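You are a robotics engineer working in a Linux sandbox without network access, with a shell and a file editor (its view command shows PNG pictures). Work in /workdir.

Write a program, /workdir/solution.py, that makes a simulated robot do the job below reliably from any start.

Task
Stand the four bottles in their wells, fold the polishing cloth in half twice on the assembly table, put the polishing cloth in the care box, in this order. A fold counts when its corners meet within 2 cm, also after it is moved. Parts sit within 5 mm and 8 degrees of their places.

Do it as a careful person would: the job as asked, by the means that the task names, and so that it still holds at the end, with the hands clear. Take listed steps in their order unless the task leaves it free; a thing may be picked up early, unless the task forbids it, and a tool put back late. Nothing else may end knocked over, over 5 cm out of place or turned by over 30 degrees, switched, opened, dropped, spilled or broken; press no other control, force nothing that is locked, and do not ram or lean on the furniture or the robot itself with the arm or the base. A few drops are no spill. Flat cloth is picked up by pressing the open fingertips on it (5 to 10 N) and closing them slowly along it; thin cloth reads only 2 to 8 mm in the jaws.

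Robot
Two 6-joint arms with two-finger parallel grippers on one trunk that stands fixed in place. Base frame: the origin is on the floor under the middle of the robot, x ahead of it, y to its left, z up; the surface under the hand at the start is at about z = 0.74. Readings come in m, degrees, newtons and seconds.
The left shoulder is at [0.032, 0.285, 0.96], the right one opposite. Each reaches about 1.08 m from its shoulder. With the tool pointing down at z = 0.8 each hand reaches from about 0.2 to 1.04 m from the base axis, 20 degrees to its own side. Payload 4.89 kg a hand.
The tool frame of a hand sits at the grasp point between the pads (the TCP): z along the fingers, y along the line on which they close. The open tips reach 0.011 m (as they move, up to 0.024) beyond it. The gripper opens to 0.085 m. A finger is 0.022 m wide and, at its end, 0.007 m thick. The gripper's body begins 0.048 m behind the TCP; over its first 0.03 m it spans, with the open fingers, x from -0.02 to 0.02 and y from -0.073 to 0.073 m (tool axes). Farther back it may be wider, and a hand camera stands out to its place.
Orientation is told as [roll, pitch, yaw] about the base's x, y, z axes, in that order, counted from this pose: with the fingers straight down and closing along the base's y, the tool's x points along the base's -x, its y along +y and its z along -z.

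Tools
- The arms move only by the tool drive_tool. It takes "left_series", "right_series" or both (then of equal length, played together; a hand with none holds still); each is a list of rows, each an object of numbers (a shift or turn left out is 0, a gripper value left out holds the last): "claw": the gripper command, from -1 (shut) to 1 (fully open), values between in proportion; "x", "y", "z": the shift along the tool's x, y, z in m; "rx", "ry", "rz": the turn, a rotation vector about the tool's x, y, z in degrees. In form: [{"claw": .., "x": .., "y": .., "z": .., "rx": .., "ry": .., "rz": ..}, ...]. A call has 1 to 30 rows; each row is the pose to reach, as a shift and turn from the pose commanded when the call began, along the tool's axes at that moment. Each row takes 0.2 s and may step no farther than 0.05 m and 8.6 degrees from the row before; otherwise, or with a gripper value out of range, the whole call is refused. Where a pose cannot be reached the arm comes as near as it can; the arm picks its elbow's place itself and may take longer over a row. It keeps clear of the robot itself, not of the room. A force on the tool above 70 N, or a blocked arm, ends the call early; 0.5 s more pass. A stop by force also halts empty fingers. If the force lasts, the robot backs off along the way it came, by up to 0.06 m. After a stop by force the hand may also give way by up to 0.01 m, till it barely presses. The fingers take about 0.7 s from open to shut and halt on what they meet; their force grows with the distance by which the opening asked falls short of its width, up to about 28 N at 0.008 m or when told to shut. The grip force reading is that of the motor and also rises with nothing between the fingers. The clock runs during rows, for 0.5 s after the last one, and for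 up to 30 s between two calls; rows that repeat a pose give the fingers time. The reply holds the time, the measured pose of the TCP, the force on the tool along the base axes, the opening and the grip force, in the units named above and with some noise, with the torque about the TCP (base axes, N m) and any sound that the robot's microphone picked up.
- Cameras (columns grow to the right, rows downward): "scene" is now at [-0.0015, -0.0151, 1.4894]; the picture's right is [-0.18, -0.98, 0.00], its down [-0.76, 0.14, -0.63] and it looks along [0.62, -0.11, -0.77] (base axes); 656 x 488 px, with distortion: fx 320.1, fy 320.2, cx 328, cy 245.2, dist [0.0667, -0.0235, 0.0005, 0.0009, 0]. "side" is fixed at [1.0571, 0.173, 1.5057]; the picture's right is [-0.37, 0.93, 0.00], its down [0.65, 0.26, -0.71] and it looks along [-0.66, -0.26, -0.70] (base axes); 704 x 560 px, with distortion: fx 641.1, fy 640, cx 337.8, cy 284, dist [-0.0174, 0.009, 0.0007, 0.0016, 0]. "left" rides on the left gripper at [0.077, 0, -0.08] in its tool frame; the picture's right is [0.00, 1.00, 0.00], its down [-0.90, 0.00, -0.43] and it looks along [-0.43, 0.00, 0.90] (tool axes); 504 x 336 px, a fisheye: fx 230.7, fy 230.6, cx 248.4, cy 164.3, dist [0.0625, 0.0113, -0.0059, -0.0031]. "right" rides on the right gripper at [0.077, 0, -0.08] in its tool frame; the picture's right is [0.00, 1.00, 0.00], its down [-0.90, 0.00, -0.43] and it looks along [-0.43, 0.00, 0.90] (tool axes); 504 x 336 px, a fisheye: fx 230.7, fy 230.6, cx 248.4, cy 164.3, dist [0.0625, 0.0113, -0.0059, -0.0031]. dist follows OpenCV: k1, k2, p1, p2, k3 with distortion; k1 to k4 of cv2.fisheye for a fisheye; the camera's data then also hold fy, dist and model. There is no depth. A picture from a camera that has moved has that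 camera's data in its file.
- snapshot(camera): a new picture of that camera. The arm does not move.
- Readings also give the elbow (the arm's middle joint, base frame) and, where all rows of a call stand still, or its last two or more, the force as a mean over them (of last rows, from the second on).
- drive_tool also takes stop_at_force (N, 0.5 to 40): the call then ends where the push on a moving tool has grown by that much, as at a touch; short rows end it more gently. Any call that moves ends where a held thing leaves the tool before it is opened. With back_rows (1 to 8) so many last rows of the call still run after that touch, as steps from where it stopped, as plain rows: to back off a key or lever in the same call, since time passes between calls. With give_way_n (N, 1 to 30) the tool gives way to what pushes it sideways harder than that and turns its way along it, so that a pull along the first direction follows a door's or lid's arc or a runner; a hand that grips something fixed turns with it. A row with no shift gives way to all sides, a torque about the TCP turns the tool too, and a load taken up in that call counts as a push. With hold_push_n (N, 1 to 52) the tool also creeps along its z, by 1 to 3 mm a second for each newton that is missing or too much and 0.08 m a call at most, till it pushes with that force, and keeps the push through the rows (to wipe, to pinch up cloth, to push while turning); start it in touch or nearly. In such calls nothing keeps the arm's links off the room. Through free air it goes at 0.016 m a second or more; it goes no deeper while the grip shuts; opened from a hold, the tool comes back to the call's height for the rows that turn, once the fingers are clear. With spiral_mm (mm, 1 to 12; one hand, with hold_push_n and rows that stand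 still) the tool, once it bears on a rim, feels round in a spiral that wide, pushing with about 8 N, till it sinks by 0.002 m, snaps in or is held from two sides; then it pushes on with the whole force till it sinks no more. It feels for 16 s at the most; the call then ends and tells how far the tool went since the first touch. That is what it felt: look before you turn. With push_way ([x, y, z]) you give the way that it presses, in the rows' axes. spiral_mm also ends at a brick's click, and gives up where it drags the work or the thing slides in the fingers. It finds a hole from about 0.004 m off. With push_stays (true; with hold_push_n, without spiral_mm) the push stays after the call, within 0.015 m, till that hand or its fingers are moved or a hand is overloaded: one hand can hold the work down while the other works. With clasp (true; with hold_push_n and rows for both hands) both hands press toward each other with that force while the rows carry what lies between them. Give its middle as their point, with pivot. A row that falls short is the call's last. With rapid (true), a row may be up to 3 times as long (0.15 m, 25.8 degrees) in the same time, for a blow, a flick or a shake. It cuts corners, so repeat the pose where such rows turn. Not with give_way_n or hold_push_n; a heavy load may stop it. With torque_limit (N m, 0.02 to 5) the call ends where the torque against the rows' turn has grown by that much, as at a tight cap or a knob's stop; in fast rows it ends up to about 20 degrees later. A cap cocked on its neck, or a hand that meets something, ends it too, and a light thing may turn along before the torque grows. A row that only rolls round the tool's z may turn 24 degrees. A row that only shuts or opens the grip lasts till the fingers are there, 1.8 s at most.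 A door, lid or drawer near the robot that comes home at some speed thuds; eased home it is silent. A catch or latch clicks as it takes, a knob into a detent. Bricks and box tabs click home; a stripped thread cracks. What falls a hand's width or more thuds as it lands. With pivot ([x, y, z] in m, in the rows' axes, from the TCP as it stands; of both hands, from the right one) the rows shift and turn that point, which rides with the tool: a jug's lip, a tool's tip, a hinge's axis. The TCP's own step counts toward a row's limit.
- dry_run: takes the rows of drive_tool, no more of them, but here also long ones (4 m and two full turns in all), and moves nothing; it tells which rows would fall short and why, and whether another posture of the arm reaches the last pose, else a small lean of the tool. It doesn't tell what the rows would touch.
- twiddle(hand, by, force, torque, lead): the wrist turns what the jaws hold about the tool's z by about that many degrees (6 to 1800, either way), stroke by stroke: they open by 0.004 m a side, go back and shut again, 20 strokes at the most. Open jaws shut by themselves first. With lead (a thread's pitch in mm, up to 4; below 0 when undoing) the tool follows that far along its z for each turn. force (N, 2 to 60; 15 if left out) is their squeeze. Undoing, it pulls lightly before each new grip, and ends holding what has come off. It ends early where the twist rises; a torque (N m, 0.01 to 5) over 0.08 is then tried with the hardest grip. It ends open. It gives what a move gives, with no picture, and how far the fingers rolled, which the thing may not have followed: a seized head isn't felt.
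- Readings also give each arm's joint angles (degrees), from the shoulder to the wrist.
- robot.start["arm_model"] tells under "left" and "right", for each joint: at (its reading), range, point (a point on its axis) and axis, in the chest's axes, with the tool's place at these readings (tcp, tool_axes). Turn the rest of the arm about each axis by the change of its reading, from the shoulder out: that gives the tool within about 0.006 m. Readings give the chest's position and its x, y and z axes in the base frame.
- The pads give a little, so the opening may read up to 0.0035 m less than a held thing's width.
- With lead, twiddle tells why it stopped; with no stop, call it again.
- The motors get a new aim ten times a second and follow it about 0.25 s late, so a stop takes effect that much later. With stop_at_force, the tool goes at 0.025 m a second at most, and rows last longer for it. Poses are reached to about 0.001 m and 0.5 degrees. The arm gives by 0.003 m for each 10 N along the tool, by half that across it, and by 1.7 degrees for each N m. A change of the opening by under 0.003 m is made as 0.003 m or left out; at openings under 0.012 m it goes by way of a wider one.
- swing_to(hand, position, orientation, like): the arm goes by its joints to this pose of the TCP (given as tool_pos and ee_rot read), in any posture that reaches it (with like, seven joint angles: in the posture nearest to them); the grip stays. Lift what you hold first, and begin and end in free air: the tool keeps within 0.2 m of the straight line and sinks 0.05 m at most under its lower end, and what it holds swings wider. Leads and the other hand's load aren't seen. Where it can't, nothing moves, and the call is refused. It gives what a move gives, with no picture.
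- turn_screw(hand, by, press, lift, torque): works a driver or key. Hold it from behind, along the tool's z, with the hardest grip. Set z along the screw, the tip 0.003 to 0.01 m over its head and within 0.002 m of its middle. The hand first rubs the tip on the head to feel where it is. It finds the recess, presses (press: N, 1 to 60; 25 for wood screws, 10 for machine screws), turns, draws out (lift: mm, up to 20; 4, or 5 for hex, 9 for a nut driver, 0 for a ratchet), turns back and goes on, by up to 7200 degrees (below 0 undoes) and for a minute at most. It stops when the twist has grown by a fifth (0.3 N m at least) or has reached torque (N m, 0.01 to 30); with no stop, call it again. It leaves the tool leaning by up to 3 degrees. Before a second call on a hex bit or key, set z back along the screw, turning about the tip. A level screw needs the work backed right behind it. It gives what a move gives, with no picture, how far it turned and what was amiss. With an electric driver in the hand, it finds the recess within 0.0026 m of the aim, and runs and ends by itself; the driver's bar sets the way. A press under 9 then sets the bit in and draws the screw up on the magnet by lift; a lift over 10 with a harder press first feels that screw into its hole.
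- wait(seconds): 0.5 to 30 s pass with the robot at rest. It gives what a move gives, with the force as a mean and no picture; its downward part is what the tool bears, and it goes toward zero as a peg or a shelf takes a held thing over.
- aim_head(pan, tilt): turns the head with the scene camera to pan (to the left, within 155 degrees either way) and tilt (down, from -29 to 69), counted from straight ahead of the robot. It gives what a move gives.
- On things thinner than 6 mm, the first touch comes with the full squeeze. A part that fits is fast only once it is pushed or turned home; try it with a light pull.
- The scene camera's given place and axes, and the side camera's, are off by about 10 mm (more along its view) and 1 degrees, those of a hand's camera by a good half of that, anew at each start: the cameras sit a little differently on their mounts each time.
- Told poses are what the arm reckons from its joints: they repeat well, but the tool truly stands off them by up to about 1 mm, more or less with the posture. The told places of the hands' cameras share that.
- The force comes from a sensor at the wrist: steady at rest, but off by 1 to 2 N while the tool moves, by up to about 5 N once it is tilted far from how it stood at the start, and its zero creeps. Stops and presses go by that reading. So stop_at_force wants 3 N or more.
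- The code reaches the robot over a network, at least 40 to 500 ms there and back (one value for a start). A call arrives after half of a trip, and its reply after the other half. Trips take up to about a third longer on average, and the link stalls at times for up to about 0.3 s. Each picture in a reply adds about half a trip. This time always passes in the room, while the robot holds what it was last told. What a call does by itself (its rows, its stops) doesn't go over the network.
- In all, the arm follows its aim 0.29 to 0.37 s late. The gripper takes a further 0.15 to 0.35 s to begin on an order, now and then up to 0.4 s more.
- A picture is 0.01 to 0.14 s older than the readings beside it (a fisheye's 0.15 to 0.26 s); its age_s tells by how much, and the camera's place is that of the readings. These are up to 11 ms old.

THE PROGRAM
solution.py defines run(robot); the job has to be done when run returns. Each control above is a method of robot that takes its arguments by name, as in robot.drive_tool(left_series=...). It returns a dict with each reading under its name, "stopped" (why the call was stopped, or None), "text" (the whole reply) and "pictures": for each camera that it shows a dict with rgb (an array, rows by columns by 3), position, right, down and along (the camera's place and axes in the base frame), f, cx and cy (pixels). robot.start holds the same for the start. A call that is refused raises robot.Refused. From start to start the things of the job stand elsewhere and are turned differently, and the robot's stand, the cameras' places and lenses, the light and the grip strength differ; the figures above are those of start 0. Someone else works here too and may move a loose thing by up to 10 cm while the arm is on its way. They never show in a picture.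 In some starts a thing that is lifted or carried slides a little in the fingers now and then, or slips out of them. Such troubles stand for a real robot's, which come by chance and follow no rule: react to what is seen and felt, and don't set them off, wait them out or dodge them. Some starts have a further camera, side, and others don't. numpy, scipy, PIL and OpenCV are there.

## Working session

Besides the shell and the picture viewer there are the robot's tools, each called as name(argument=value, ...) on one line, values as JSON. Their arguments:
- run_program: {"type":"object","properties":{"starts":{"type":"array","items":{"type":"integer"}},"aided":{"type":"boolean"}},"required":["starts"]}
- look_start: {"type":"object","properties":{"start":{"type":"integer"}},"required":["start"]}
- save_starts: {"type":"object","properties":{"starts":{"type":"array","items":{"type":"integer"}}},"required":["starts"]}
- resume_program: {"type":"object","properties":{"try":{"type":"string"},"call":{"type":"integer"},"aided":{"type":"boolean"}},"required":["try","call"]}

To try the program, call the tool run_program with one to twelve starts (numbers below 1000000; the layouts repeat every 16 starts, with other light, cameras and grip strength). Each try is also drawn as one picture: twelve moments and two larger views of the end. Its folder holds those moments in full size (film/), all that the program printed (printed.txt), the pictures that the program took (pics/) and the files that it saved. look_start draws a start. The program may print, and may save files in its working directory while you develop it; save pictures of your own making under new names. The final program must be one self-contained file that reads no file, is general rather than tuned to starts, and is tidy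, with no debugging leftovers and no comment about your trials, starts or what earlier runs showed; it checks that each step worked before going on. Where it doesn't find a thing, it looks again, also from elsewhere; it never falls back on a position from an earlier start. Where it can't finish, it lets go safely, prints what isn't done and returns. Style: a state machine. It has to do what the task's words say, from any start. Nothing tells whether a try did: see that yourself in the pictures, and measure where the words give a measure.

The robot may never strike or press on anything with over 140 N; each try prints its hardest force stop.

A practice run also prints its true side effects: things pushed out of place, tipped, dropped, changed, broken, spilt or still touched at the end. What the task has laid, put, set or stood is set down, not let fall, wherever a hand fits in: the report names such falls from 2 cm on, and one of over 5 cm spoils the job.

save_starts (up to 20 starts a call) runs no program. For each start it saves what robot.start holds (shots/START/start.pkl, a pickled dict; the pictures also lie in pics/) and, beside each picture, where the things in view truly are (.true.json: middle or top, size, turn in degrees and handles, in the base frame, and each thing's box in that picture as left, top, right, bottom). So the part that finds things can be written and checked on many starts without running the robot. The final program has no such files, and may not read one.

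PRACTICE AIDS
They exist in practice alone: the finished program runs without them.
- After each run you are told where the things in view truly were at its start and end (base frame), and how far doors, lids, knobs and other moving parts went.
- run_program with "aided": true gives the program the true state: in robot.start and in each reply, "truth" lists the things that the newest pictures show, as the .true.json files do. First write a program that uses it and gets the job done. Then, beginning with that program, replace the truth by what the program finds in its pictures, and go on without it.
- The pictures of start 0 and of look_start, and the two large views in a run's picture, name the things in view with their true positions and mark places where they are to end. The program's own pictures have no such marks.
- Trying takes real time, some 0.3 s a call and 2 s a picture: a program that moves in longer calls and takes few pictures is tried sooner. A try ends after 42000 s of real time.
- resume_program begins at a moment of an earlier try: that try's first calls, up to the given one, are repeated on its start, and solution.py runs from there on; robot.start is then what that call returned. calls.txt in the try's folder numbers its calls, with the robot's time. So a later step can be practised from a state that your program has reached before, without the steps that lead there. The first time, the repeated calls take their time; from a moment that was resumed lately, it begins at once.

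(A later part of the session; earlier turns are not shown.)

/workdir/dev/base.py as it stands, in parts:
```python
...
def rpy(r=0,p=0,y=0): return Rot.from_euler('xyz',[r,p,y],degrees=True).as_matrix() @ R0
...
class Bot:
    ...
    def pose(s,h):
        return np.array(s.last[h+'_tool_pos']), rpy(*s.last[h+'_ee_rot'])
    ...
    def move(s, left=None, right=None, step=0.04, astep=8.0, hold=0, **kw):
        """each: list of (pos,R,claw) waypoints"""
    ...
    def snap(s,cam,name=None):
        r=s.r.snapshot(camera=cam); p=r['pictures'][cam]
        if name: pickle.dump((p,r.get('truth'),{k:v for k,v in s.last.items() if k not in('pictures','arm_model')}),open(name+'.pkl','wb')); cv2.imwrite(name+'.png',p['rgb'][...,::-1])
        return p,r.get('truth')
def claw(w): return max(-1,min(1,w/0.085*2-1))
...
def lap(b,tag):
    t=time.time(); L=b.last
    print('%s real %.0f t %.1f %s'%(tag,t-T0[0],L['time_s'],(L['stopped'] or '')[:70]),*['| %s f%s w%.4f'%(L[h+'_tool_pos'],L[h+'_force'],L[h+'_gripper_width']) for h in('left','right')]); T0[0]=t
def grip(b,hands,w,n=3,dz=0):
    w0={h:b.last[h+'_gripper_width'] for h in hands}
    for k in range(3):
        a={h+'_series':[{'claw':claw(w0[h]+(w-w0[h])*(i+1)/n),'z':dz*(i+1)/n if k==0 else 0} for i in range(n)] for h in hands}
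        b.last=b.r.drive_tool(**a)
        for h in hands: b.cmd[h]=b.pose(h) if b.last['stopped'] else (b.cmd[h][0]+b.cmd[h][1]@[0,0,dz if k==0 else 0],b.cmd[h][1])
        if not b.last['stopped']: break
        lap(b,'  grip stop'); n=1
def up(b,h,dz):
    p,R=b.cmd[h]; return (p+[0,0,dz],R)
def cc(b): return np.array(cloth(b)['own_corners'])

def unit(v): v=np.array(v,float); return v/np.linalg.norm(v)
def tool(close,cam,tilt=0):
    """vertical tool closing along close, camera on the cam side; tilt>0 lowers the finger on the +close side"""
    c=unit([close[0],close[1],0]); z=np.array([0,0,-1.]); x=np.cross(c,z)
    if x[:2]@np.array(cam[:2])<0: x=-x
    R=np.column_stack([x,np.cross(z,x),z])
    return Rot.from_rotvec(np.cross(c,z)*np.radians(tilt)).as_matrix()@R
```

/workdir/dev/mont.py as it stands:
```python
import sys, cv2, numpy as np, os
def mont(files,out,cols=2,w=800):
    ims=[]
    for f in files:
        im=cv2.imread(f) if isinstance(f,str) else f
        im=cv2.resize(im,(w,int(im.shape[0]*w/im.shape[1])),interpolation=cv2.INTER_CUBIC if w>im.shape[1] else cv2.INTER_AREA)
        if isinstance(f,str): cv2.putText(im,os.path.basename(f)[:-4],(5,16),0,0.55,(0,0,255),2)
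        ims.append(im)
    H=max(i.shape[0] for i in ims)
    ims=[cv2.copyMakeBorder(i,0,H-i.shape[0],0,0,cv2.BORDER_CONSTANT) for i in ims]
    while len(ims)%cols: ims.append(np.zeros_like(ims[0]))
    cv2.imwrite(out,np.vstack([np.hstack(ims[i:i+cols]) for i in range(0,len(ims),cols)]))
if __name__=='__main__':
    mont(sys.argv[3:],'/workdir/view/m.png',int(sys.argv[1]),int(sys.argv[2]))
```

View /workdir/view/m.png

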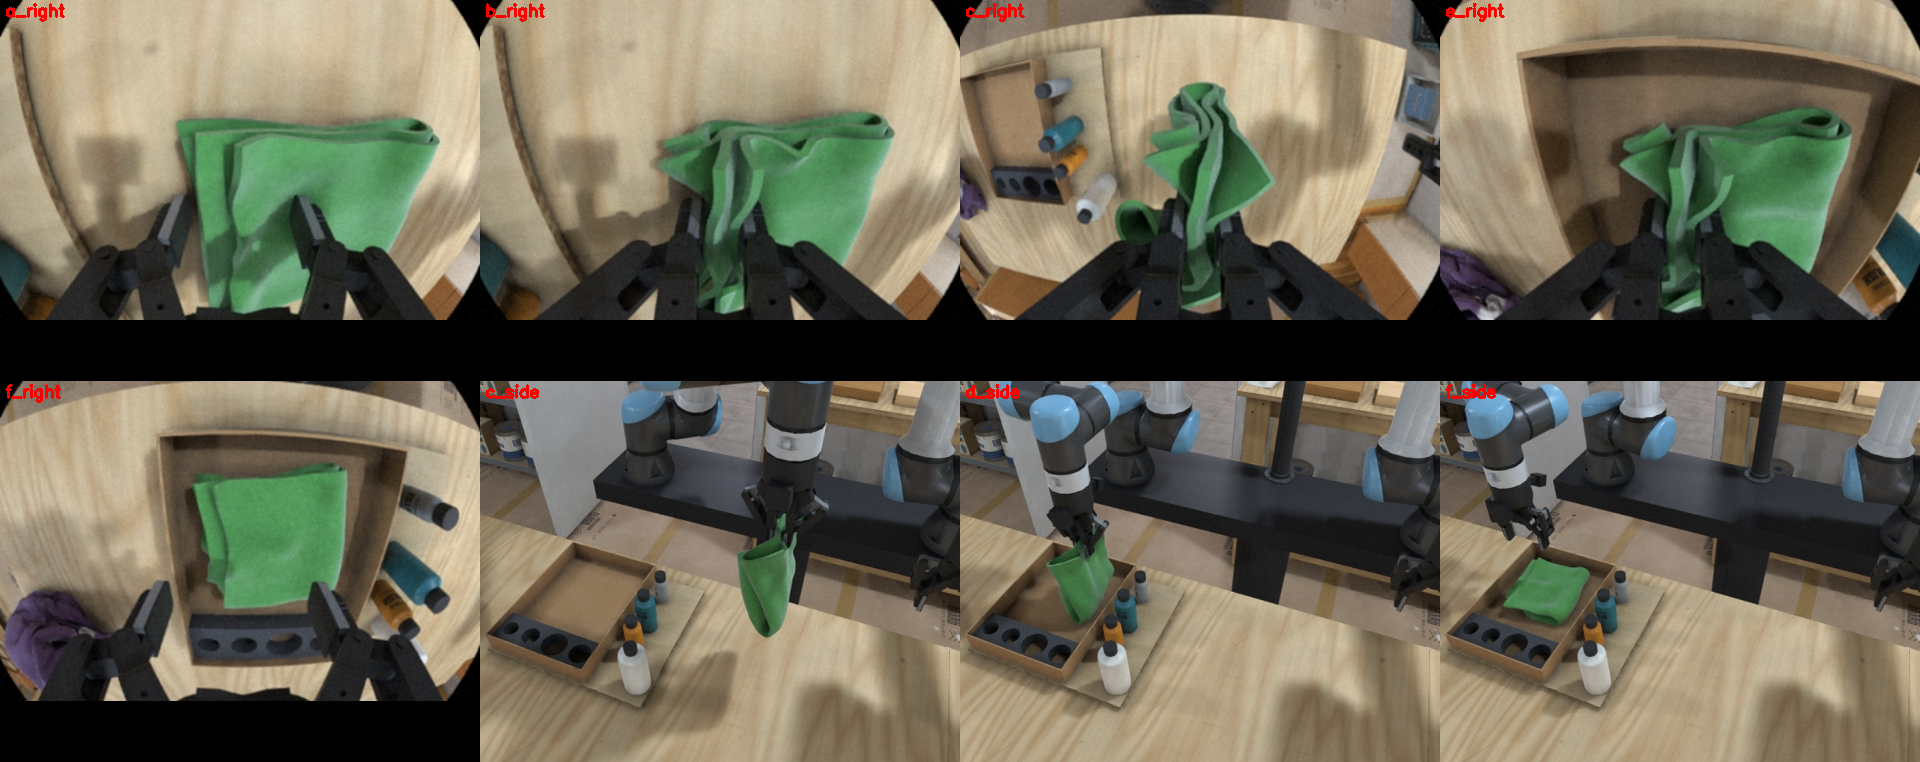

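```bash
cd /workdir && cat > dev/exp9.py <<'EOF'
def ext(w): return 0.024-0.057+math.sqrt(0.057**2-(w/2-0.006)**2)
def run(robot):
    b=Bot(robot)
    lap(b,'begin')
    R=rpy(0,0,0); q=[0.478,0.004]
    b.move(left=[([*q,0.86],R,-1),([*q,0.80],R),([*q,0.80],R)],hold=2)
    b.move(left=([*q,0.765],R),step=0.02); lap(b,'press'); cc(b)
    b.move(left=up(b,'left',0.08)); lap(b,'up'); cc(b)
    p=np.array([0.535,0.05])
    b.move(left=([0.5,0.35,0.98],rpy(0,0,0)),right=([0.5,-0.2,1.0],R,claw(0.075)))
    z=lambda w:0.7445+ext(w)
    b.move(right=[([*p,0.95],R),([*p,0.79],R),([*p,z(0.075)],R)]); lap(b,'down'); cc(b)
    b.snap('right','a_right')
    b.move(right=[([*p,z(w)+0.001],R,claw(w)) for w in (0.06,0.045,0.03,0)],hold=1); lap(b,'shut'); cc(b)
    b.snap('right','b_right')
    b.move(right=[([*p,0.99],R)]); lap(b,'lift'); c=cc(b)
    b.snap('right','c_right'); b.snap('side','c_side')
    if c[0][2]<0.88: return
    t=[0.534-0.009,-0.335-0.01]
    b.move(right=[([*t,0.99],),([*t,0.84],),([*t,0.80],),([*t,0.016+z(0)+0.004],)]); lap(b,'lay'); cc(b); b.snap('right','e_right')
    b.move(right=[([*t,0.016+z(w)+0.003],R,claw(w)) for w in (0.05,0.075)],hold=1); lap(b,'open'); cc(b)
    b.move(right=up(b,'right',0.1)); lap(b,'up'); c=cc(b)
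    b.snap('right','f_right'); b.snap('side','f_side')
EOF
cat dev/base.py dev/exp9.py > solution.py
```

```text
(no output)
```

resume_program(try="007_start0", call=35, aided=true)

```text
start 0: the program ran to its end; ended at 78 s after 17 calls; force stops 0; side effects: none; picture: runs/010_start0/film.png
truly, at the start (base frame, m): sealer bottle middle [0.554, -0.173, 0.806], turned 78.0 degrees; cleaner bottle middle [0.687, -0.127, 0.814], turned -17.0 degrees; polish bottle middle [0.613, -0.171, 0.799], turned -77.0 degrees; filler bottle middle [0.471, -0.179, 0.793], turned 16.0 degrees; polishing cloth middle [0.538, 0.115, 0.765], its own corners [[0.608, 0.18, 0.744], [0.549, 0.093, 0.742], [0.456, 0.205, 0.744], [0.628, 0.05, 0.751]], 20% lying open; assembly table top [0.76, -0.14, 0.74], turned -90.0 degrees; care box top [0.534, -0.335, 0.756], turned -90.0 degrees; care box middle [0.57, -0.335, 0.774], turned -90.0 degrees; care kit board middle [0.57, -0.28, 0.746], turned -90.0 degrees
truly, at the end (base frame, m): sealer bottle middle [0.554, -0.173, 0.806], turned 78.0 degrees; cleaner bottle middle [0.687, -0.127, 0.814], turned -17.0 degrees; polish bottle middle [0.613, -0.171, 0.799], turned -77.0 degrees; filler bottle middle [0.471, -0.179, 0.793], turned 16.0 degrees; polishing cloth middle [0.531, -0.345, 0.78], its own corners [[0.451, -0.383, 0.759], [0.454, -0.397, 0.789], [0.454, -0.401, 0.773], [0.459, -0.403, 0.763]], 19% lying open; assembly table top [0.76, -0.14, 0.74], turned -90.0 degrees; care box top [0.534, -0.335, 0.756], turned -90.0 degrees; care box middle [0.57, -0.335, 0.774], turned -90.0 degrees; care kit board middle [0.57, -0.28, 0.746], turned -90.0 degrees; purple t-shirt middle [0.737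, -0.708, 0.784], its own corners (two of the hem, then the upper outer ends) [[0.745, -0.802, 0.743], [0.719, -0.698, 0.742], [0.866, -0.789, 0.752], [0.678, -0.777, 0.741]], the middle of its top edge [0.769, -0.598, 0.745], 12% lying open; yellow tile middle [0.475, -0.31, 0.444], turned -178.0 degrees
begin real 2 t 52.2  | [0.5333, 0.025, 0.8848] f[0.6, 0.2, -0.6] w0.0705 | [0.5001, -0.2498, 1.0005] f[-0.1, 0.0, -0.1] w0.0600
press real 19 t 55.8  | [0.4781, 0.0032, 0.773] f[-2.6, 1.0, 17.7] w0.0000 | [0.4997, -0.2499, 1.0006] f[0.0, 0.2, -0.3] w0.0600
 CLOTH [0.544, 0.06, 0.752] [[0.466, -0.024, 0.743], [0.467, -0.002, 0.748], [0.468, -0.016, 0.748], [0.472, -0.022, 0.746]] open 0.26 top 0.783
up real 12 t 57.0  | [0.4782, 0.0037, 0.8452] f[0.3, 0.2, -0.8] w0.0000 | [0.5001, -0.2498, 1.0005] f[-0.1, 0.1, -0.2] w0.0600
 CLOTH [0.544, 0.06, 0.753] [[0.466, -0.024, 0.743], [0.466, -0.003, 0.768], [0.468, -0.016, 0.757], [0.472, -0.022, 0.753]] open 0.26 top 0.783
down real 23 t 63.1  | [0.4994, 0.3495, 0.9807] f[0.8, 0.1, -0.4] w0.0000 | [0.5359, 0.051, 0.7649] f[-2.4, -1.2, 13.9] w0.0771
 CLOTH [0.544, 0.06, 0.752] [[0.466, -0.024, 0.743], [0.468, -0.003, 0.77], [0.469, -0.016, 0.758], [0.473, -0.022, 0.753]] open 0.26 top 0.781
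shut real 58 t 66.2  | [0.4992, 0.3494, 0.9809] f[0.4, 0.1, -0.3] w0.0000 | [0.5368, 0.0512, 0.7759] f[-0.9, -1.6, 16.5] w0.0217
 CLOTH [0.545, 0.059, 0.756] [[0.47, 0.004, 0.743], [0.473, 0.013, 0.768], [0.471, 0.008, 0.755], [0.476, 0.004, 0.751]] open 0.2 top 0.788
lift real 48 t 68.5  | [0.4994, 0.3494, 0.9807] f[0.5, -0.1, 0.1] w0.0000 | [0.5352, 0.0499, 0.9902] f[0.1, 0.1, -0.7] w0.0181
 CLOTH [0.541, 0.052, 0.95] [[0.459, 0.022, 0.94], [0.468, 0.014, 0.975], [0.471, 0.006, 0.96], [0.474, 0.012, 0.942]] open 0.13 top 1.002
lay real 95 t 73.2  | [0.4988, 0.3501, 0.9809] f[0.2, -0.3, -0.4] w0.0000 | [0.5261, -0.3459, 0.7988] f[-2.8, -0.5, 28.5] w0.0181
 CLOTH [0.533, -0.344, 0.776] [[0.454, -0.385, 0.761], [0.468, -0.389, 0.795], [0.47, -0.396, 0.782], [0.475, -0.398, 0.77]] open 0.16 top 0.812
open real 62 t 75.5  | [0.4993, 0.3498, 0.9807] f[0.3, -0.6, 0.0] w0.0000 | [0.5253, -0.3457, 0.7798] f[-0.6, 0.1, 7.1] w0.0781
 CLOTH [0.533, -0.346, 0.775] [[0.451, -0.383, 0.759], [0.467, -0.403, 0.796], [0.462, -0.406, 0.778], [0.465, -0.408, 0.767]] open 0.19 top 0.813
up real 26 t 77.0  | [0.4993, 0.3496, 0.9807] f[-0.3, -0.7, -0.1] w0.0000 | [0.5247, -0.3453, 0.8778] f[-0.1, 0.3, -0.2] w0.0749
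 CLOTH [0.531, -0.345, 0.78] [[0.451, -0.383, 0.759], [0.454, -0.397, 0.789], [0.454, -0.401, 0.773], [0.459, -0.403, 0.763]] open 0.19 top 0.812
```

```bash
cd /workdir; R=$(ls -d runs/* | tail -1); echo $R; head -8 $R/printed.txt; python3 dev/mont.py 4 480 $R/[a-z]_right.png $R/[a-z]_side.png
```

```text
runs/010_start0
begin real 2 t 52.2  | [0.5333, 0.025, 0.8848] f[0.6, 0.2, -0.6] w0.0705 | [0.5001, -0.2498, 1.0005] f[-0.1, 0.0, -0.1] w0.0600
press real 19 t 55.8  | [0.4781, 0.0032, 0.773] f[-2.6, 1.0, 17.7] w0.0000 | [0.4997, -0.2499, 1.0006] f[0.0, 0.2, -0.3] w0.0600
 CLOTH [0.544, 0.06, 0.752] [[0.466, -0.024, 0.743], [0.467, -0.002, 0.748], [0.468, -0.016, 0.748], [0.472, -0.022, 0.746]] open 0.26 top 0.783
up real 12 t 57.0  | [0.4782, 0.0037, 0.8452] f[0.3, 0.2, -0.8] w0.0000 | [0.5001, -0.2498, 1.0005] f[-0.1, 0.1, -0.2] w0.0600
 CLOTH [0.544, 0.06, 0.753] [[0.466, -0.024, 0.743], [0.466, -0.003, 0.768], [0.468, -0.016, 0.757], [0.472, -0.022, 0.753]] open 0.26 top 0.783
down real 23 t 63.1  | [0.4994, 0.3495, 0.9807] f[0.8, 0.1, -0.4] w0.0000 | [0.5359, 0.051, 0.7649] f[-2.4, -1.2, 13.9] w0.0771
 CLOTH [0.544, 0.06, 0.752] [[0.466, -0.024, 0.743], [0.468, -0.003, 0.77], [0.469, -0.016, 0.758], [0.473, -0.022, 0.753]] open 0.26 top 0.781
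shut real 58 t 66.2  | [0.4992, 0.3494, 0.9809] f[0.4, 0.1, -0.3] w0.0000 | [0.5368, 0.0512, 0.7759] f[-0.9, -1.6, 16.5] w0.0217
```

View /workdir/view/m.png

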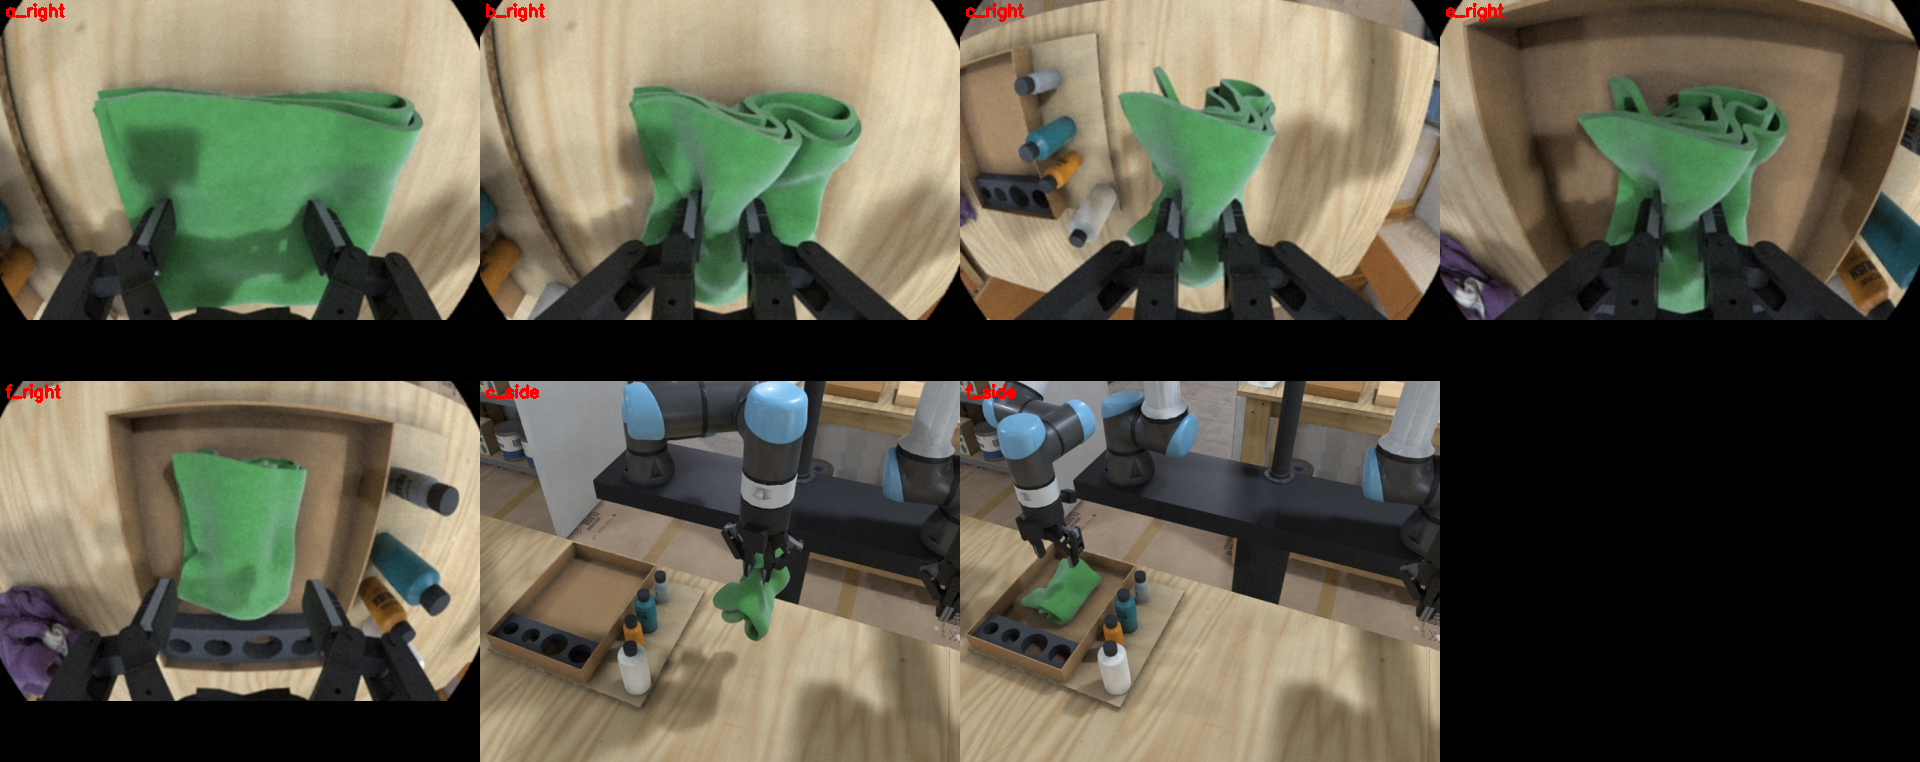

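```bash
cd /workdir && python3 -c "
import cv2,sys; sys.path.insert(0,'dev')
from mont import mont
a=cv2.imread('runs/009_start0/f_right.png')[70:260,170:400]
b=cv2.imread('runs/009_start0/f_side.png')[230:400,20:226]
c=cv2.imread('runs/007_start0/g_side.png')[310:490,290:508]
d=cv2.imread('runs/007_start0/b_right.png')[100:265,120:320]
e=cv2.imread('runs/007_start0/b_left.png')[100:265,200:400]
f=cv2.imread('runs/009_start0/c_side.png')[180:390,320:574]
mont([a,b,f,c,d,e],'view/m.png',3,560)"
```

```text
(no output)
```

View /workdir/view/m.png

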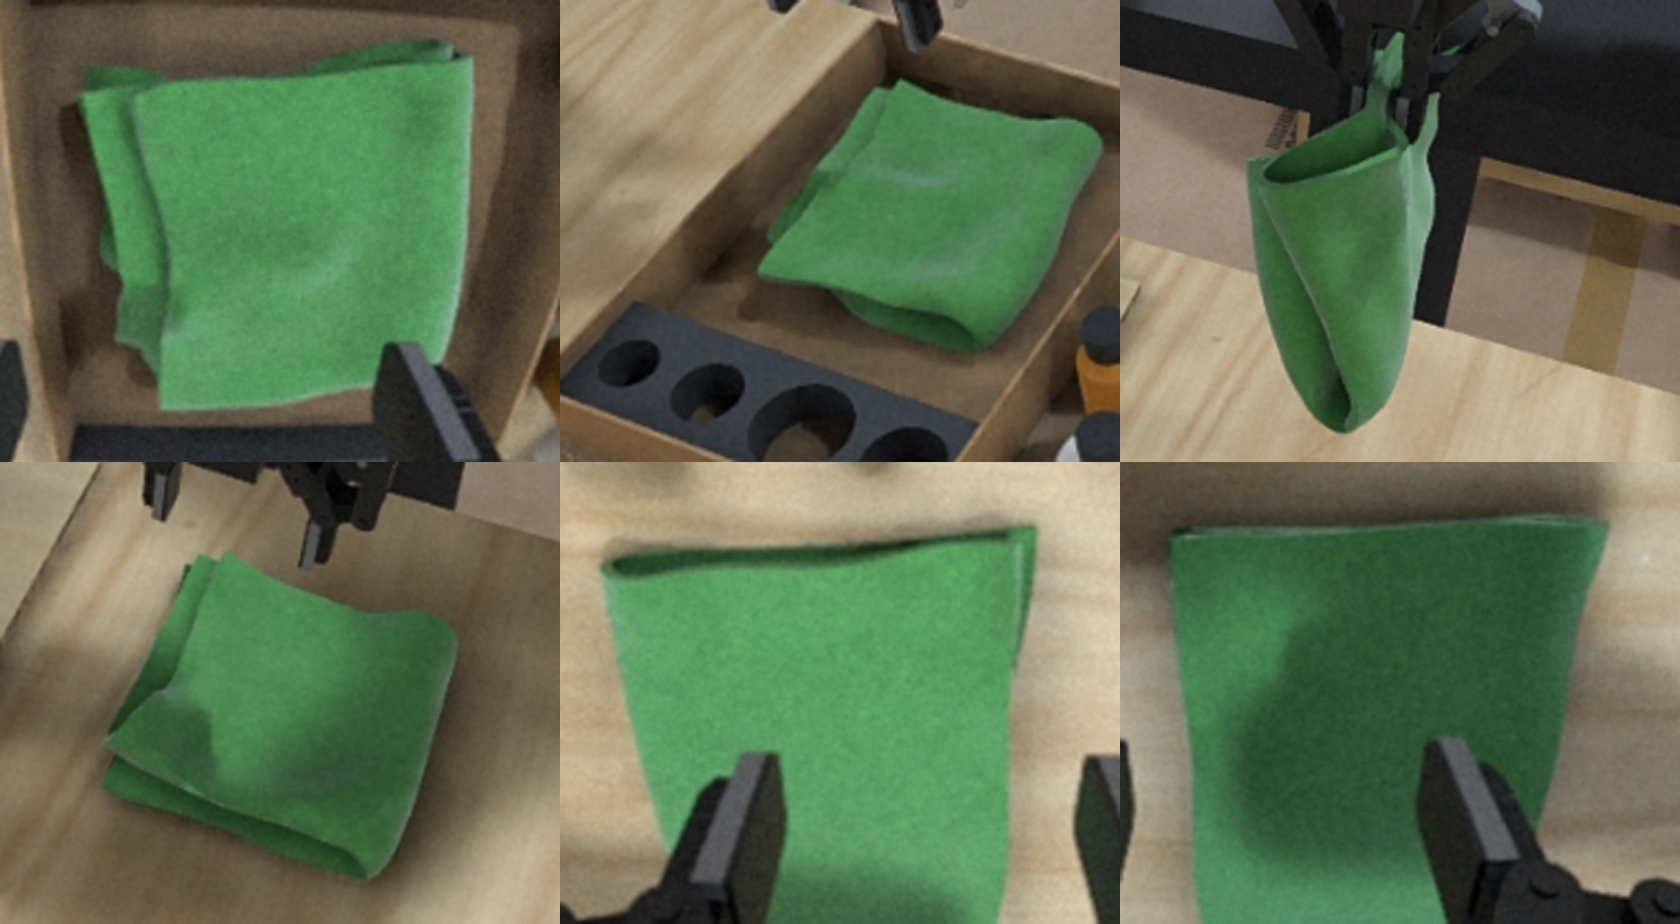

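```bash
cd /workdir && cat >> dev/base.py <<'EOF'
def ext(w): return 0.024-0.057+math.sqrt(0.057**2-(w/2-0.006)**2)
EOF
cat > dev/exp10.py <<'EOF'
def run(robot):
    b=Bot(robot)
    lap(b,'begin')
    w=0.048; t=np.radians(13)
    d=np.array([-1,0.]); R=tool(d,[0,-1],13); p=np.array([0.466-0.005+w/2*math.cos(t)-ext(w)*math.sin(t),-0.024+0.05])
    z=0.74+ext(w)*math.cos(t)+(w/2+0.007)*math.sin(t)-0.004
    b.move(left=([0.5,0.35,0.98],rpy(0,0,0)),right=([0.5,-0.2,1.0],R,claw(w)))
    b.move(right=[([*p,0.95],R),([*p,0.79],R),([*p,z],R)]); lap(b,'down'); cc(b)
    b.snap('right','a_right')
    grip(b,['right'],0,n=1,dz=0); lap(b,'shut'); cc(b)
    b.snap('right','b_right')
    R=tool(d,[0,-1],0)
    b.move(right=[([p[0]+0.02,p[1],0.83],R),([p[0]+0.07,p[1],0.90],R),([p[0]+0.07,p[1],1.06],R)]); lap(b,'lift'); c=cc(b)
    b.snap('right','c_right'); b.snap('side','c_side')
    if c[0][2]<0.95: return
    y=-0.335-0.03
    b.move(right=[([0.59,y,1.06],),([0.59,y,0.92],)]); lap(b,'over'); cc(b); b.snap('side','d_side')
    b.move(right=[([0.575,y,0.88],),([0.53,y,0.835],),([0.49,y,0.81],),([0.485,y,0.796],)],step=0.025); lap(b,'lay'); cc(b); b.snap('right','e_right')
    grip(b,['right'],0.07,n=1); lap(b,'open'); cc(b)
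    b.move(right=up(b,'right',0.1)); lap(b,'up'); c=cc(b)
    b.snap('right','f_right'); b.snap('side','f_side')
EOF
cat dev/base.py dev/exp10.py > solution.py
```

```text
(no output)
```

resume_program(try="007_start0", call=35, aided=true)

```text
start 0: the program ran to its end; ended at 76 s after 16 calls; force stops 0; side effects: none; picture: runs/011_start0/film.png
truly, at the start (base frame, m): sealer bottle middle [0.554, -0.173, 0.806], turned 78.0 degrees; cleaner bottle middle [0.687, -0.127, 0.814], turned -17.0 degrees; polish bottle middle [0.613, -0.171, 0.799], turned -77.0 degrees; filler bottle middle [0.471, -0.179, 0.793], turned 16.0 degrees; polishing cloth middle [0.538, 0.115, 0.765], its own corners [[0.608, 0.18, 0.744], [0.549, 0.093, 0.742], [0.456, 0.205, 0.744], [0.628, 0.05, 0.751]], 20% lying open; assembly table top [0.76, -0.14, 0.74], turned -90.0 degrees; care box top [0.534, -0.335, 0.756], turned -90.0 degrees; care box middle [0.57, -0.335, 0.774], turned -90.0 degrees; care kit board middle [0.57, -0.28, 0.746], turned -90.0 degrees
truly, at the end (base frame, m): sealer bottle middle [0.554, -0.173, 0.806], turned 78.0 degrees; cleaner bottle middle [0.687, -0.127, 0.814], turned -17.0 degrees; polish bottle middle [0.613, -0.171, 0.799], turned -77.0 degrees; filler bottle middle [0.471, -0.179, 0.793], turned 16.0 degrees; polishing cloth middle [0.537, -0.343, 0.771], its own corners [[0.452, -0.416, 0.759], [0.462, -0.389, 0.791], [0.46, -0.405, 0.782], [0.455, -0.409, 0.776]], 26% lying open; assembly table top [0.76, -0.14, 0.74], turned -90.0 degrees; care box top [0.534, -0.335, 0.756], turned -90.0 degrees; care box middle [0.57, -0.335, 0.774], turned -90.0 degrees; care kit board middle [0.57, -0.28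, 0.746], turned -90.0 degrees; purple t-shirt middle [0.737, -0.708, 0.784], its own corners (two of the hem, then the upper outer ends) [[0.745, -0.802, 0.743], [0.719, -0.698, 0.742], [0.866, -0.789, 0.752], [0.678, -0.777, 0.741]], the middle of its top edge [0.769, -0.598, 0.745], 12% lying open
begin real 1 t 52.2  | [0.5333, 0.025, 0.8848] f[0.6, 0.2, -0.6] w0.0705 | [0.5001, -0.2498, 1.0005] f[-0.1, 0.0, -0.1] w0.0600
down real 17 t 58.0  | [0.4994, 0.3496, 0.9803] f[0.4, 0.4, -0.2] w0.0705 | [0.4798, 0.0265, 0.767] f[-0.7, -1.6, 8.0] w0.0485
 CLOTH [0.544, 0.06, 0.753] [[0.466, -0.024, 0.743], [0.471, 0.0, 0.771], [0.468, -0.015, 0.759], [0.472, -0.021, 0.754]] open 0.26 top 0.782
shut real 40 t 60.6  | [0.4992, 0.3496, 0.9804] f[0.4, 0.1, -0.2] w0.0705 | [0.4823, 0.0273, 0.7706] f[3.2, 1.4, 14.3] w0.0177
 CLOTH [0.534, 0.059, 0.754] [[0.461, -0.015, 0.751], [0.49, 0.004, 0.788], [0.478, -0.007, 0.779], [0.471, -0.012, 0.771]] open 0.25 top 0.788
lift real 52 t 63.7  | [0.4994, 0.3496, 0.9803] f[0.6, 0.4, -0.1] w0.0705 | [0.5501, 0.0257, 1.0599] f[-0.3, 0.0, -0.6] w0.0163
 CLOTH [0.551, 0.046, 0.983] [[0.529, -0.02, 1.046], [0.557, 0.001, 1.075], [0.552, -0.009, 1.068], [0.544, -0.017, 1.062]] open 0.12 top 1.075
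over real 69 t 67.9  | [0.4994, 0.3497, 0.9803] f[0.2, 0.0, 0.1] w0.0705 | [0.5906, -0.365, 0.9195] f[0.1, 0.2, -0.5] w0.0163
 CLOTH [0.593, -0.345, 0.843] [[0.57, -0.41, 0.906], [0.598, -0.389, 0.934], [0.593, -0.399, 0.928], [0.585, -0.407, 0.922]] open 0.12 top 0.934
lay real 43 t 70.7  | [0.4993, 0.3497, 0.9803] f[0.4, 0.1, 0.1] w0.0705 | [0.4853, -0.3643, 0.7985] f[0.0, 1.7, 8.7] w0.0163
 CLOTH [0.533, -0.343, 0.773] [[0.462, -0.407, 0.786], [0.496, -0.388, 0.813], [0.49, -0.397, 0.808], [0.479, -0.404, 0.803]] open 0.23 top 0.813
open real 56 t 74.1  | [0.4994, 0.3496, 0.9803] f[0.4, 0.4, 0.1] w0.0705 | [0.4858, -0.3642, 0.8014] f[-0.2, 0.3, -0.2] w0.0709
 CLOTH [0.537, -0.343, 0.771] [[0.452, -0.415, 0.759], [0.462, -0.388, 0.791], [0.461, -0.405, 0.782], [0.455, -0.409, 0.776]] open 0.25 top 0.792
up real 13 t 75.6  | [0.4994, 0.3496, 0.9802] f[0.1, 0.0, 0.0] w0.0705 | [0.4851, -0.3653, 0.8956] f[-0.1, -0.1, -0.1] w0.0709
 CLOTH [0.537, -0.343, 0.771] [[0.452, -0.416, 0.759], [0.462, -0.389, 0.791], [0.46, -0.405, 0.782], [0.455, -0.409, 0.776]] open 0.26 top 0.792
```

```bash
cd /workdir; R=$(ls -d runs/* | tail -1); echo $R;  python3 dev/mont.py 4 480 $R/[a-z]_right.png $R/[a-z]_side.png
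```

```text
runs/011_start0
```

View /workdir/view/m.png

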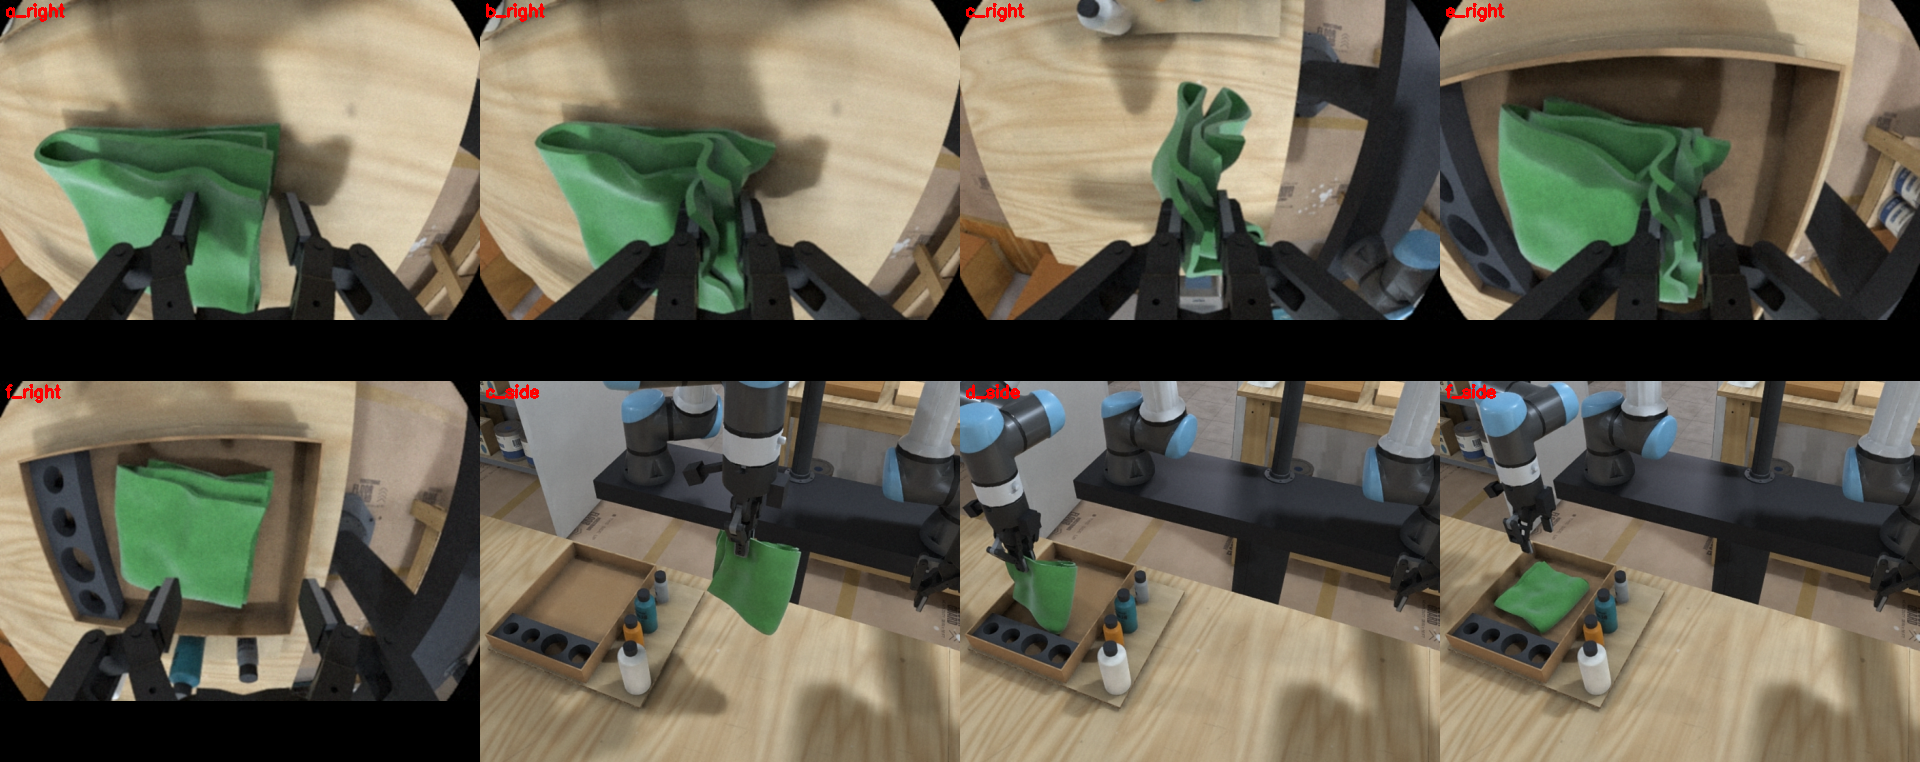

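```bash
cd /workdir && cat > dev/exp11.py <<'EOF'
def edge(pt,d,cam,w,tilt,press=0.004,gap=0.005):
    t=np.radians(tilt); R=tool(d,cam,tilt)
    p=np.array(pt[:2])+np.array(d)*(gap-w/2*math.cos(t)+ext(w)*math.sin(t))
    z=0.74+ext(w)*math.cos(t)+(w/2+0.007)*math.sin(t)-press
    return p,z,R
def run(robot):
    b=Bot(robot); b.last=robot.wait(seconds=0.5); b.cmd={h:b.pose(h) for h in('left','right')}
    c=cc(b); lap(b,'begin')
    pL,z,RL=edge(c[2][:2]+[0,-0.055],[1,0],[0,1],0.036,6); pR,z,RR=edge(c[3][:2]+[0,0.04],[1,0],[0,-1],0.036,6)
    b.move(left=[([*pL,0.86],RL,claw(0.036)),([*pL,0.775],RL),([*pL,z],RL)],right=[([*pR,0.86],RR,claw(0.036)),([*pR,0.775],RR),([*pR,z],RR)]); lap(b,'down')
    b.snap('left','0_left'); b.snap('right','0_right')
    grip(b,['left','right'],0,n=1,dz=-0.001); lap(b,'shut'); c1=cc(b)
    oL=c[2][1]-pL[1]; oR=c[3][1]-pR[1]
    tL=c1[1][:2]+[0.028,-oL-0.008]; tR=c1[0][:2]+[0.028,-oR-0.008]
    def arc(p,t,H,ze,R): return [([*(p+(t-p)*s),z],R) for s,z in((0.06,0.80),(0.25,0.76+H*0.85),(0.5,0.76+H),(0.75,0.76+H*0.8),(0.93,0.80),(1,ze))]
    b.move(left=arc(pL,tL,0.11,0.780,rpy(0,0,-90)),right=arc(pR,tR,0.11,0.780,rpy(0,0,90))); lap(b,'fold'); cc(b)
    b.snap('left','a_left'); b.snap('right','a_right')
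    grip(b,['left','right'],0.06,n=1); lap(b,'open'); cc(b)
    b.move(left=up(b,'left',0.1),right=up(b,'right',0.1)); lap(b,'up'); c=cc(b)
    b.snap('left','b_left'); b.snap('right','b_right')
    A=(c[1]+c[2])[:2]/2; B=(c[0]+c[3])[:2]/2; d=unit(A-B); n=np.array([d[1],-d[0]])
    p,z,R=edge(c[1][:2]+0.075*n,d,[-1,0],0.048,8)
    b.move(left=[([*p,0.86],R,claw(0.048)),([*p,0.78],R),([*p,z],R)],right=[([0.5,-0.25,1.0],rpy(0,0,45))]*3); lap(b,'down')
    b.snap('left','c_left')
    grip(b,['left'],0,n=1,dz=-0.0015); lap(b,'shut'); c=cc(b)
    b.snap('left','d_left')
    B=c[0][:2]; t=B+0.028*d+0.075*n
    w=arc(p,t,0.11,0.788,tool(d,[-1,0],0))
    b.move(left=w); lap(b,'fold'); cc(b); b.snap('left','f_left')
    grip(b,['left'],0.07,n=1); lap(b,'open'); cc(b)
    b.move(left=up(b,'left',0.1)); lap(b,'up'); c=cc(b)
    b.snap('left','g_left'); b.snap('side','g_side')
EOF
cat dev/base.py dev/exp11.py > solution.py
```

```text
(no output)
```

resume_program(try="005_start0", call=12, aided=true)

```text
start 0: the program ran to its end; ended at 51 s after 22 calls; force stops 0; side effects: none; picture: runs/012_start0/film.png
truly, at the start (base frame, m): sealer bottle middle [0.554, -0.173, 0.806], turned 78.0 degrees; cleaner bottle middle [0.687, -0.127, 0.814], turned -17.0 degrees; polish bottle middle [0.613, -0.171, 0.799], turned -77.0 degrees; filler bottle middle [0.471, -0.179, 0.793], turned 16.0 degrees; polishing cloth middle [0.538, 0.115, 0.765], its own corners [[0.608, 0.18, 0.744], [0.549, 0.093, 0.742], [0.456, 0.205, 0.744], [0.628, 0.05, 0.751]], 20% lying open; assembly table top [0.76, -0.14, 0.74], turned -90.0 degrees; care box top [0.534, -0.335, 0.756], turned -90.0 degrees; care box middle [0.57, -0.335, 0.774], turned -90.0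 degrees; care kit board middle [0.57, -0.28, 0.746], turned -90.0 degrees
truly, at the end (base frame, m): sealer bottle middle [0.554, -0.173, 0.806], turned 78.0 degrees; cleaner bottle middle [0.687, -0.127, 0.814], turned -17.0 degrees; polish bottle middle [0.613, -0.171, 0.799], turned -77.0 degrees; filler bottle middle [0.471, -0.179, 0.793], turned 16.0 degrees; polishing cloth middle [0.54, 0.054, 0.753], its own corners [[0.466, -0.019, 0.743], [0.463, -0.014, 0.767], [0.458, -0.022, 0.754], [0.462, -0.024, 0.749]], 28% lying open; assembly table top [0.76, -0.14, 0.74], turned -90.0 degrees; care box top [0.534, -0.335, 0.756], turned -90.0 degrees; care kit board middle [0.57, -0.28, 0.746], turned -90.0 degrees; care box middle [0.57, -0.335, 0.774], turned -90.0 degrees
, 1.001] f[-0.3, 0.1, -0.7] w0.0395 | [0.6016, -0.2508, 0.9998] f[-0.1, 0.1, -0.2] w0.0401
down real 16 t 26.8  | [0.7587, 0.2376, 0.7644] f[-0.2, 0.1, 6.2] w0.0359 | [0.7617, 0.0165, 0.7651] f[-0.3, -0.5, 5.3] w0.0359
shut real 36 t 29.0  | [0.7579, 0.2376, 0.7663] f[-2.8, -0.2, 8.1] w0.0044 | [0.7608, 0.017, 0.7662] f[-2.2, 0.6, 6.9] w0.0065
 CLOTH [0.628, 0.135, 0.744] [[0.47, -0.032, 0.743], [0.467, 0.289, 0.743], [0.773, 0.281, 0.751], [0.765, -0.021, 0.743]] open 0.94 top 0.758
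fold real 44 t 32.1  | [0.4951, 0.2263, 0.7807] f[0.2, -1.1, 0.5] w0.0044 | [0.4982, 0.0009, 0.7817] f[-0.1, 1.4, 0.0] w0.0044
 CLOTH [0.542, 0.13, 0.748] [[0.467, -0.032, 0.743], [0.467, 0.289, 0.743], [0.473, 0.264, 0.769], [0.505, -0.035, 0.758]] open 0.48 top 0.773
open real 39 t 34.8  | [0.4953, 0.2264, 0.7808] f[0.2, -0.1, 0.1] w0.0600 | [0.4986, 0.0007, 0.7816] f[0.1, 0.0, 0.0] w0.0608
 CLOTH [0.539, 0.13, 0.747] [[0.467, -0.032, 0.743], [0.467, 0.289, 0.743], [0.46, 0.273, 0.752], [0.473, -0.036, 0.767]] open 0.51 top 0.769
up real 10 t 36.2  | [0.4956, 0.2264, 0.8809] f[0.3, 0.1, -0.9] w0.0600 | [0.4986, 0.0007, 0.8812] f[-0.2, 0.0, -0.1] w0.0608
 CLOTH [0.539, 0.13, 0.747] [[0.467, -0.032, 0.743], [0.467, 0.289, 0.743], [0.459, 0.273, 0.749], [0.465, -0.037, 0.756]] open 0.52 top 0.764
down real 20 t 40.6  | [0.5423, 0.2747, 0.7641] f[-2.6, 1.1, 8.5] w0.0492 | [0.5002, -0.2502, 1.0002] f[0.0, 0.1, -0.1] w0.0608
shut real 44 t 43.8  | [0.5435, 0.274, 0.7675] f[-0.6, -2.9, 11.1] w0.0097 | [0.5001, -0.2502, 1.0002] f[-0.1, 0.3, 0.0] w0.0608
 CLOTH [0.54, 0.146, 0.748] [[0.467, -0.015, 0.743], [0.478, 0.307, 0.743], [0.472, 0.295, 0.776], [0.465, -0.02, 0.755]] open 0.49 top 0.776
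fold real 45 t 47.1  | [0.5408, 0.0138, 0.788] f[0.4, 0.8, 1.0] w0.0076 | [0.5003, -0.2501, 1.0001] f[0.0, 0.1, 0.0] w0.0608
 CLOTH [0.54, 0.057, 0.756] [[0.466, -0.019, 0.743], [0.481, 0.054, 0.768], [0.465, 0.01, 0.801], [0.463, -0.024, 0.754]] open 0.26 top 0.801
open real 21 t 49.4  | [0.5408, 0.014, 0.7882] f[0.4, 0.4, 0.4] w0.0705 | [0.5003, -0.25, 1.0001] f[0.0, 0.2, -0.3] w0.0608
 CLOTH [0.54, 0.054, 0.754] [[0.466, -0.019, 0.743], [0.463, -0.014, 0.767], [0.458, -0.022, 0.754], [0.462, -0.024, 0.749]] open 0.27 top 0.784
up real 8 t 50.9  | [0.5411, 0.0141, 0.8882] f[0.2, -0.2, -0.4] w0.0705 | [0.5003, -0.25, 1.0001] f[0.0, 0.2, -0.1] w0.0608
 CLOTH [0.54, 0.054, 0.753] [[0.466, -0.019, 0.743], [0.463, -0.014, 0.767], [0.458, -0.022, 0.754], [0.462, -0.024, 0.749]] open 0.28 top 0.777
```

```bash
cd /workdir; R=$(ls -d runs/* | tail -1); echo $R; head -5 $R/printed.txt;  python3 dev/mont.py 4 480 $R/?_{left,right}.png $R/[a-z]_side.png
```

```text
runs/012_start0
 CLOTH [0.618, 0.135, 0.743] [[0.464, -0.036, 0.743], [0.453, 0.286, 0.743], [0.768, 0.293, 0.743], [0.771, -0.024, 0.743]] open 0.99 top 0.749
begin real 5 t 22.7  | [0.6211, 0.1322, 1.001] f[-0.3, 0.1, -0.7] w0.0395 | [0.6016, -0.2508, 0.9998] f[-0.1, 0.1, -0.2] w0.0401
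down real 16 t 26.8  | [0.7587, 0.2376, 0.7644] f[-0.2, 0.1, 6.2] w0.0359 | [0.7617, 0.0165, 0.7651] f[-0.3, -0.5, 5.3] w0.0359
shut real 36 t 29.0  | [0.7579, 0.2376, 0.7663] f[-2.8, -0.2, 8.1] w0.0044 | [0.7608, 0.017, 0.7662] f[-2.2, 0.6, 6.9] w0.0065
 CLOTH [0.628, 0.135, 0.744] [[0.47, -0.032, 0.743], [0.467, 0.289, 0.743], [0.773, 0.281, 0.751], [0.765, -0.021, 0.743]] open 0.94 top 0.758
```

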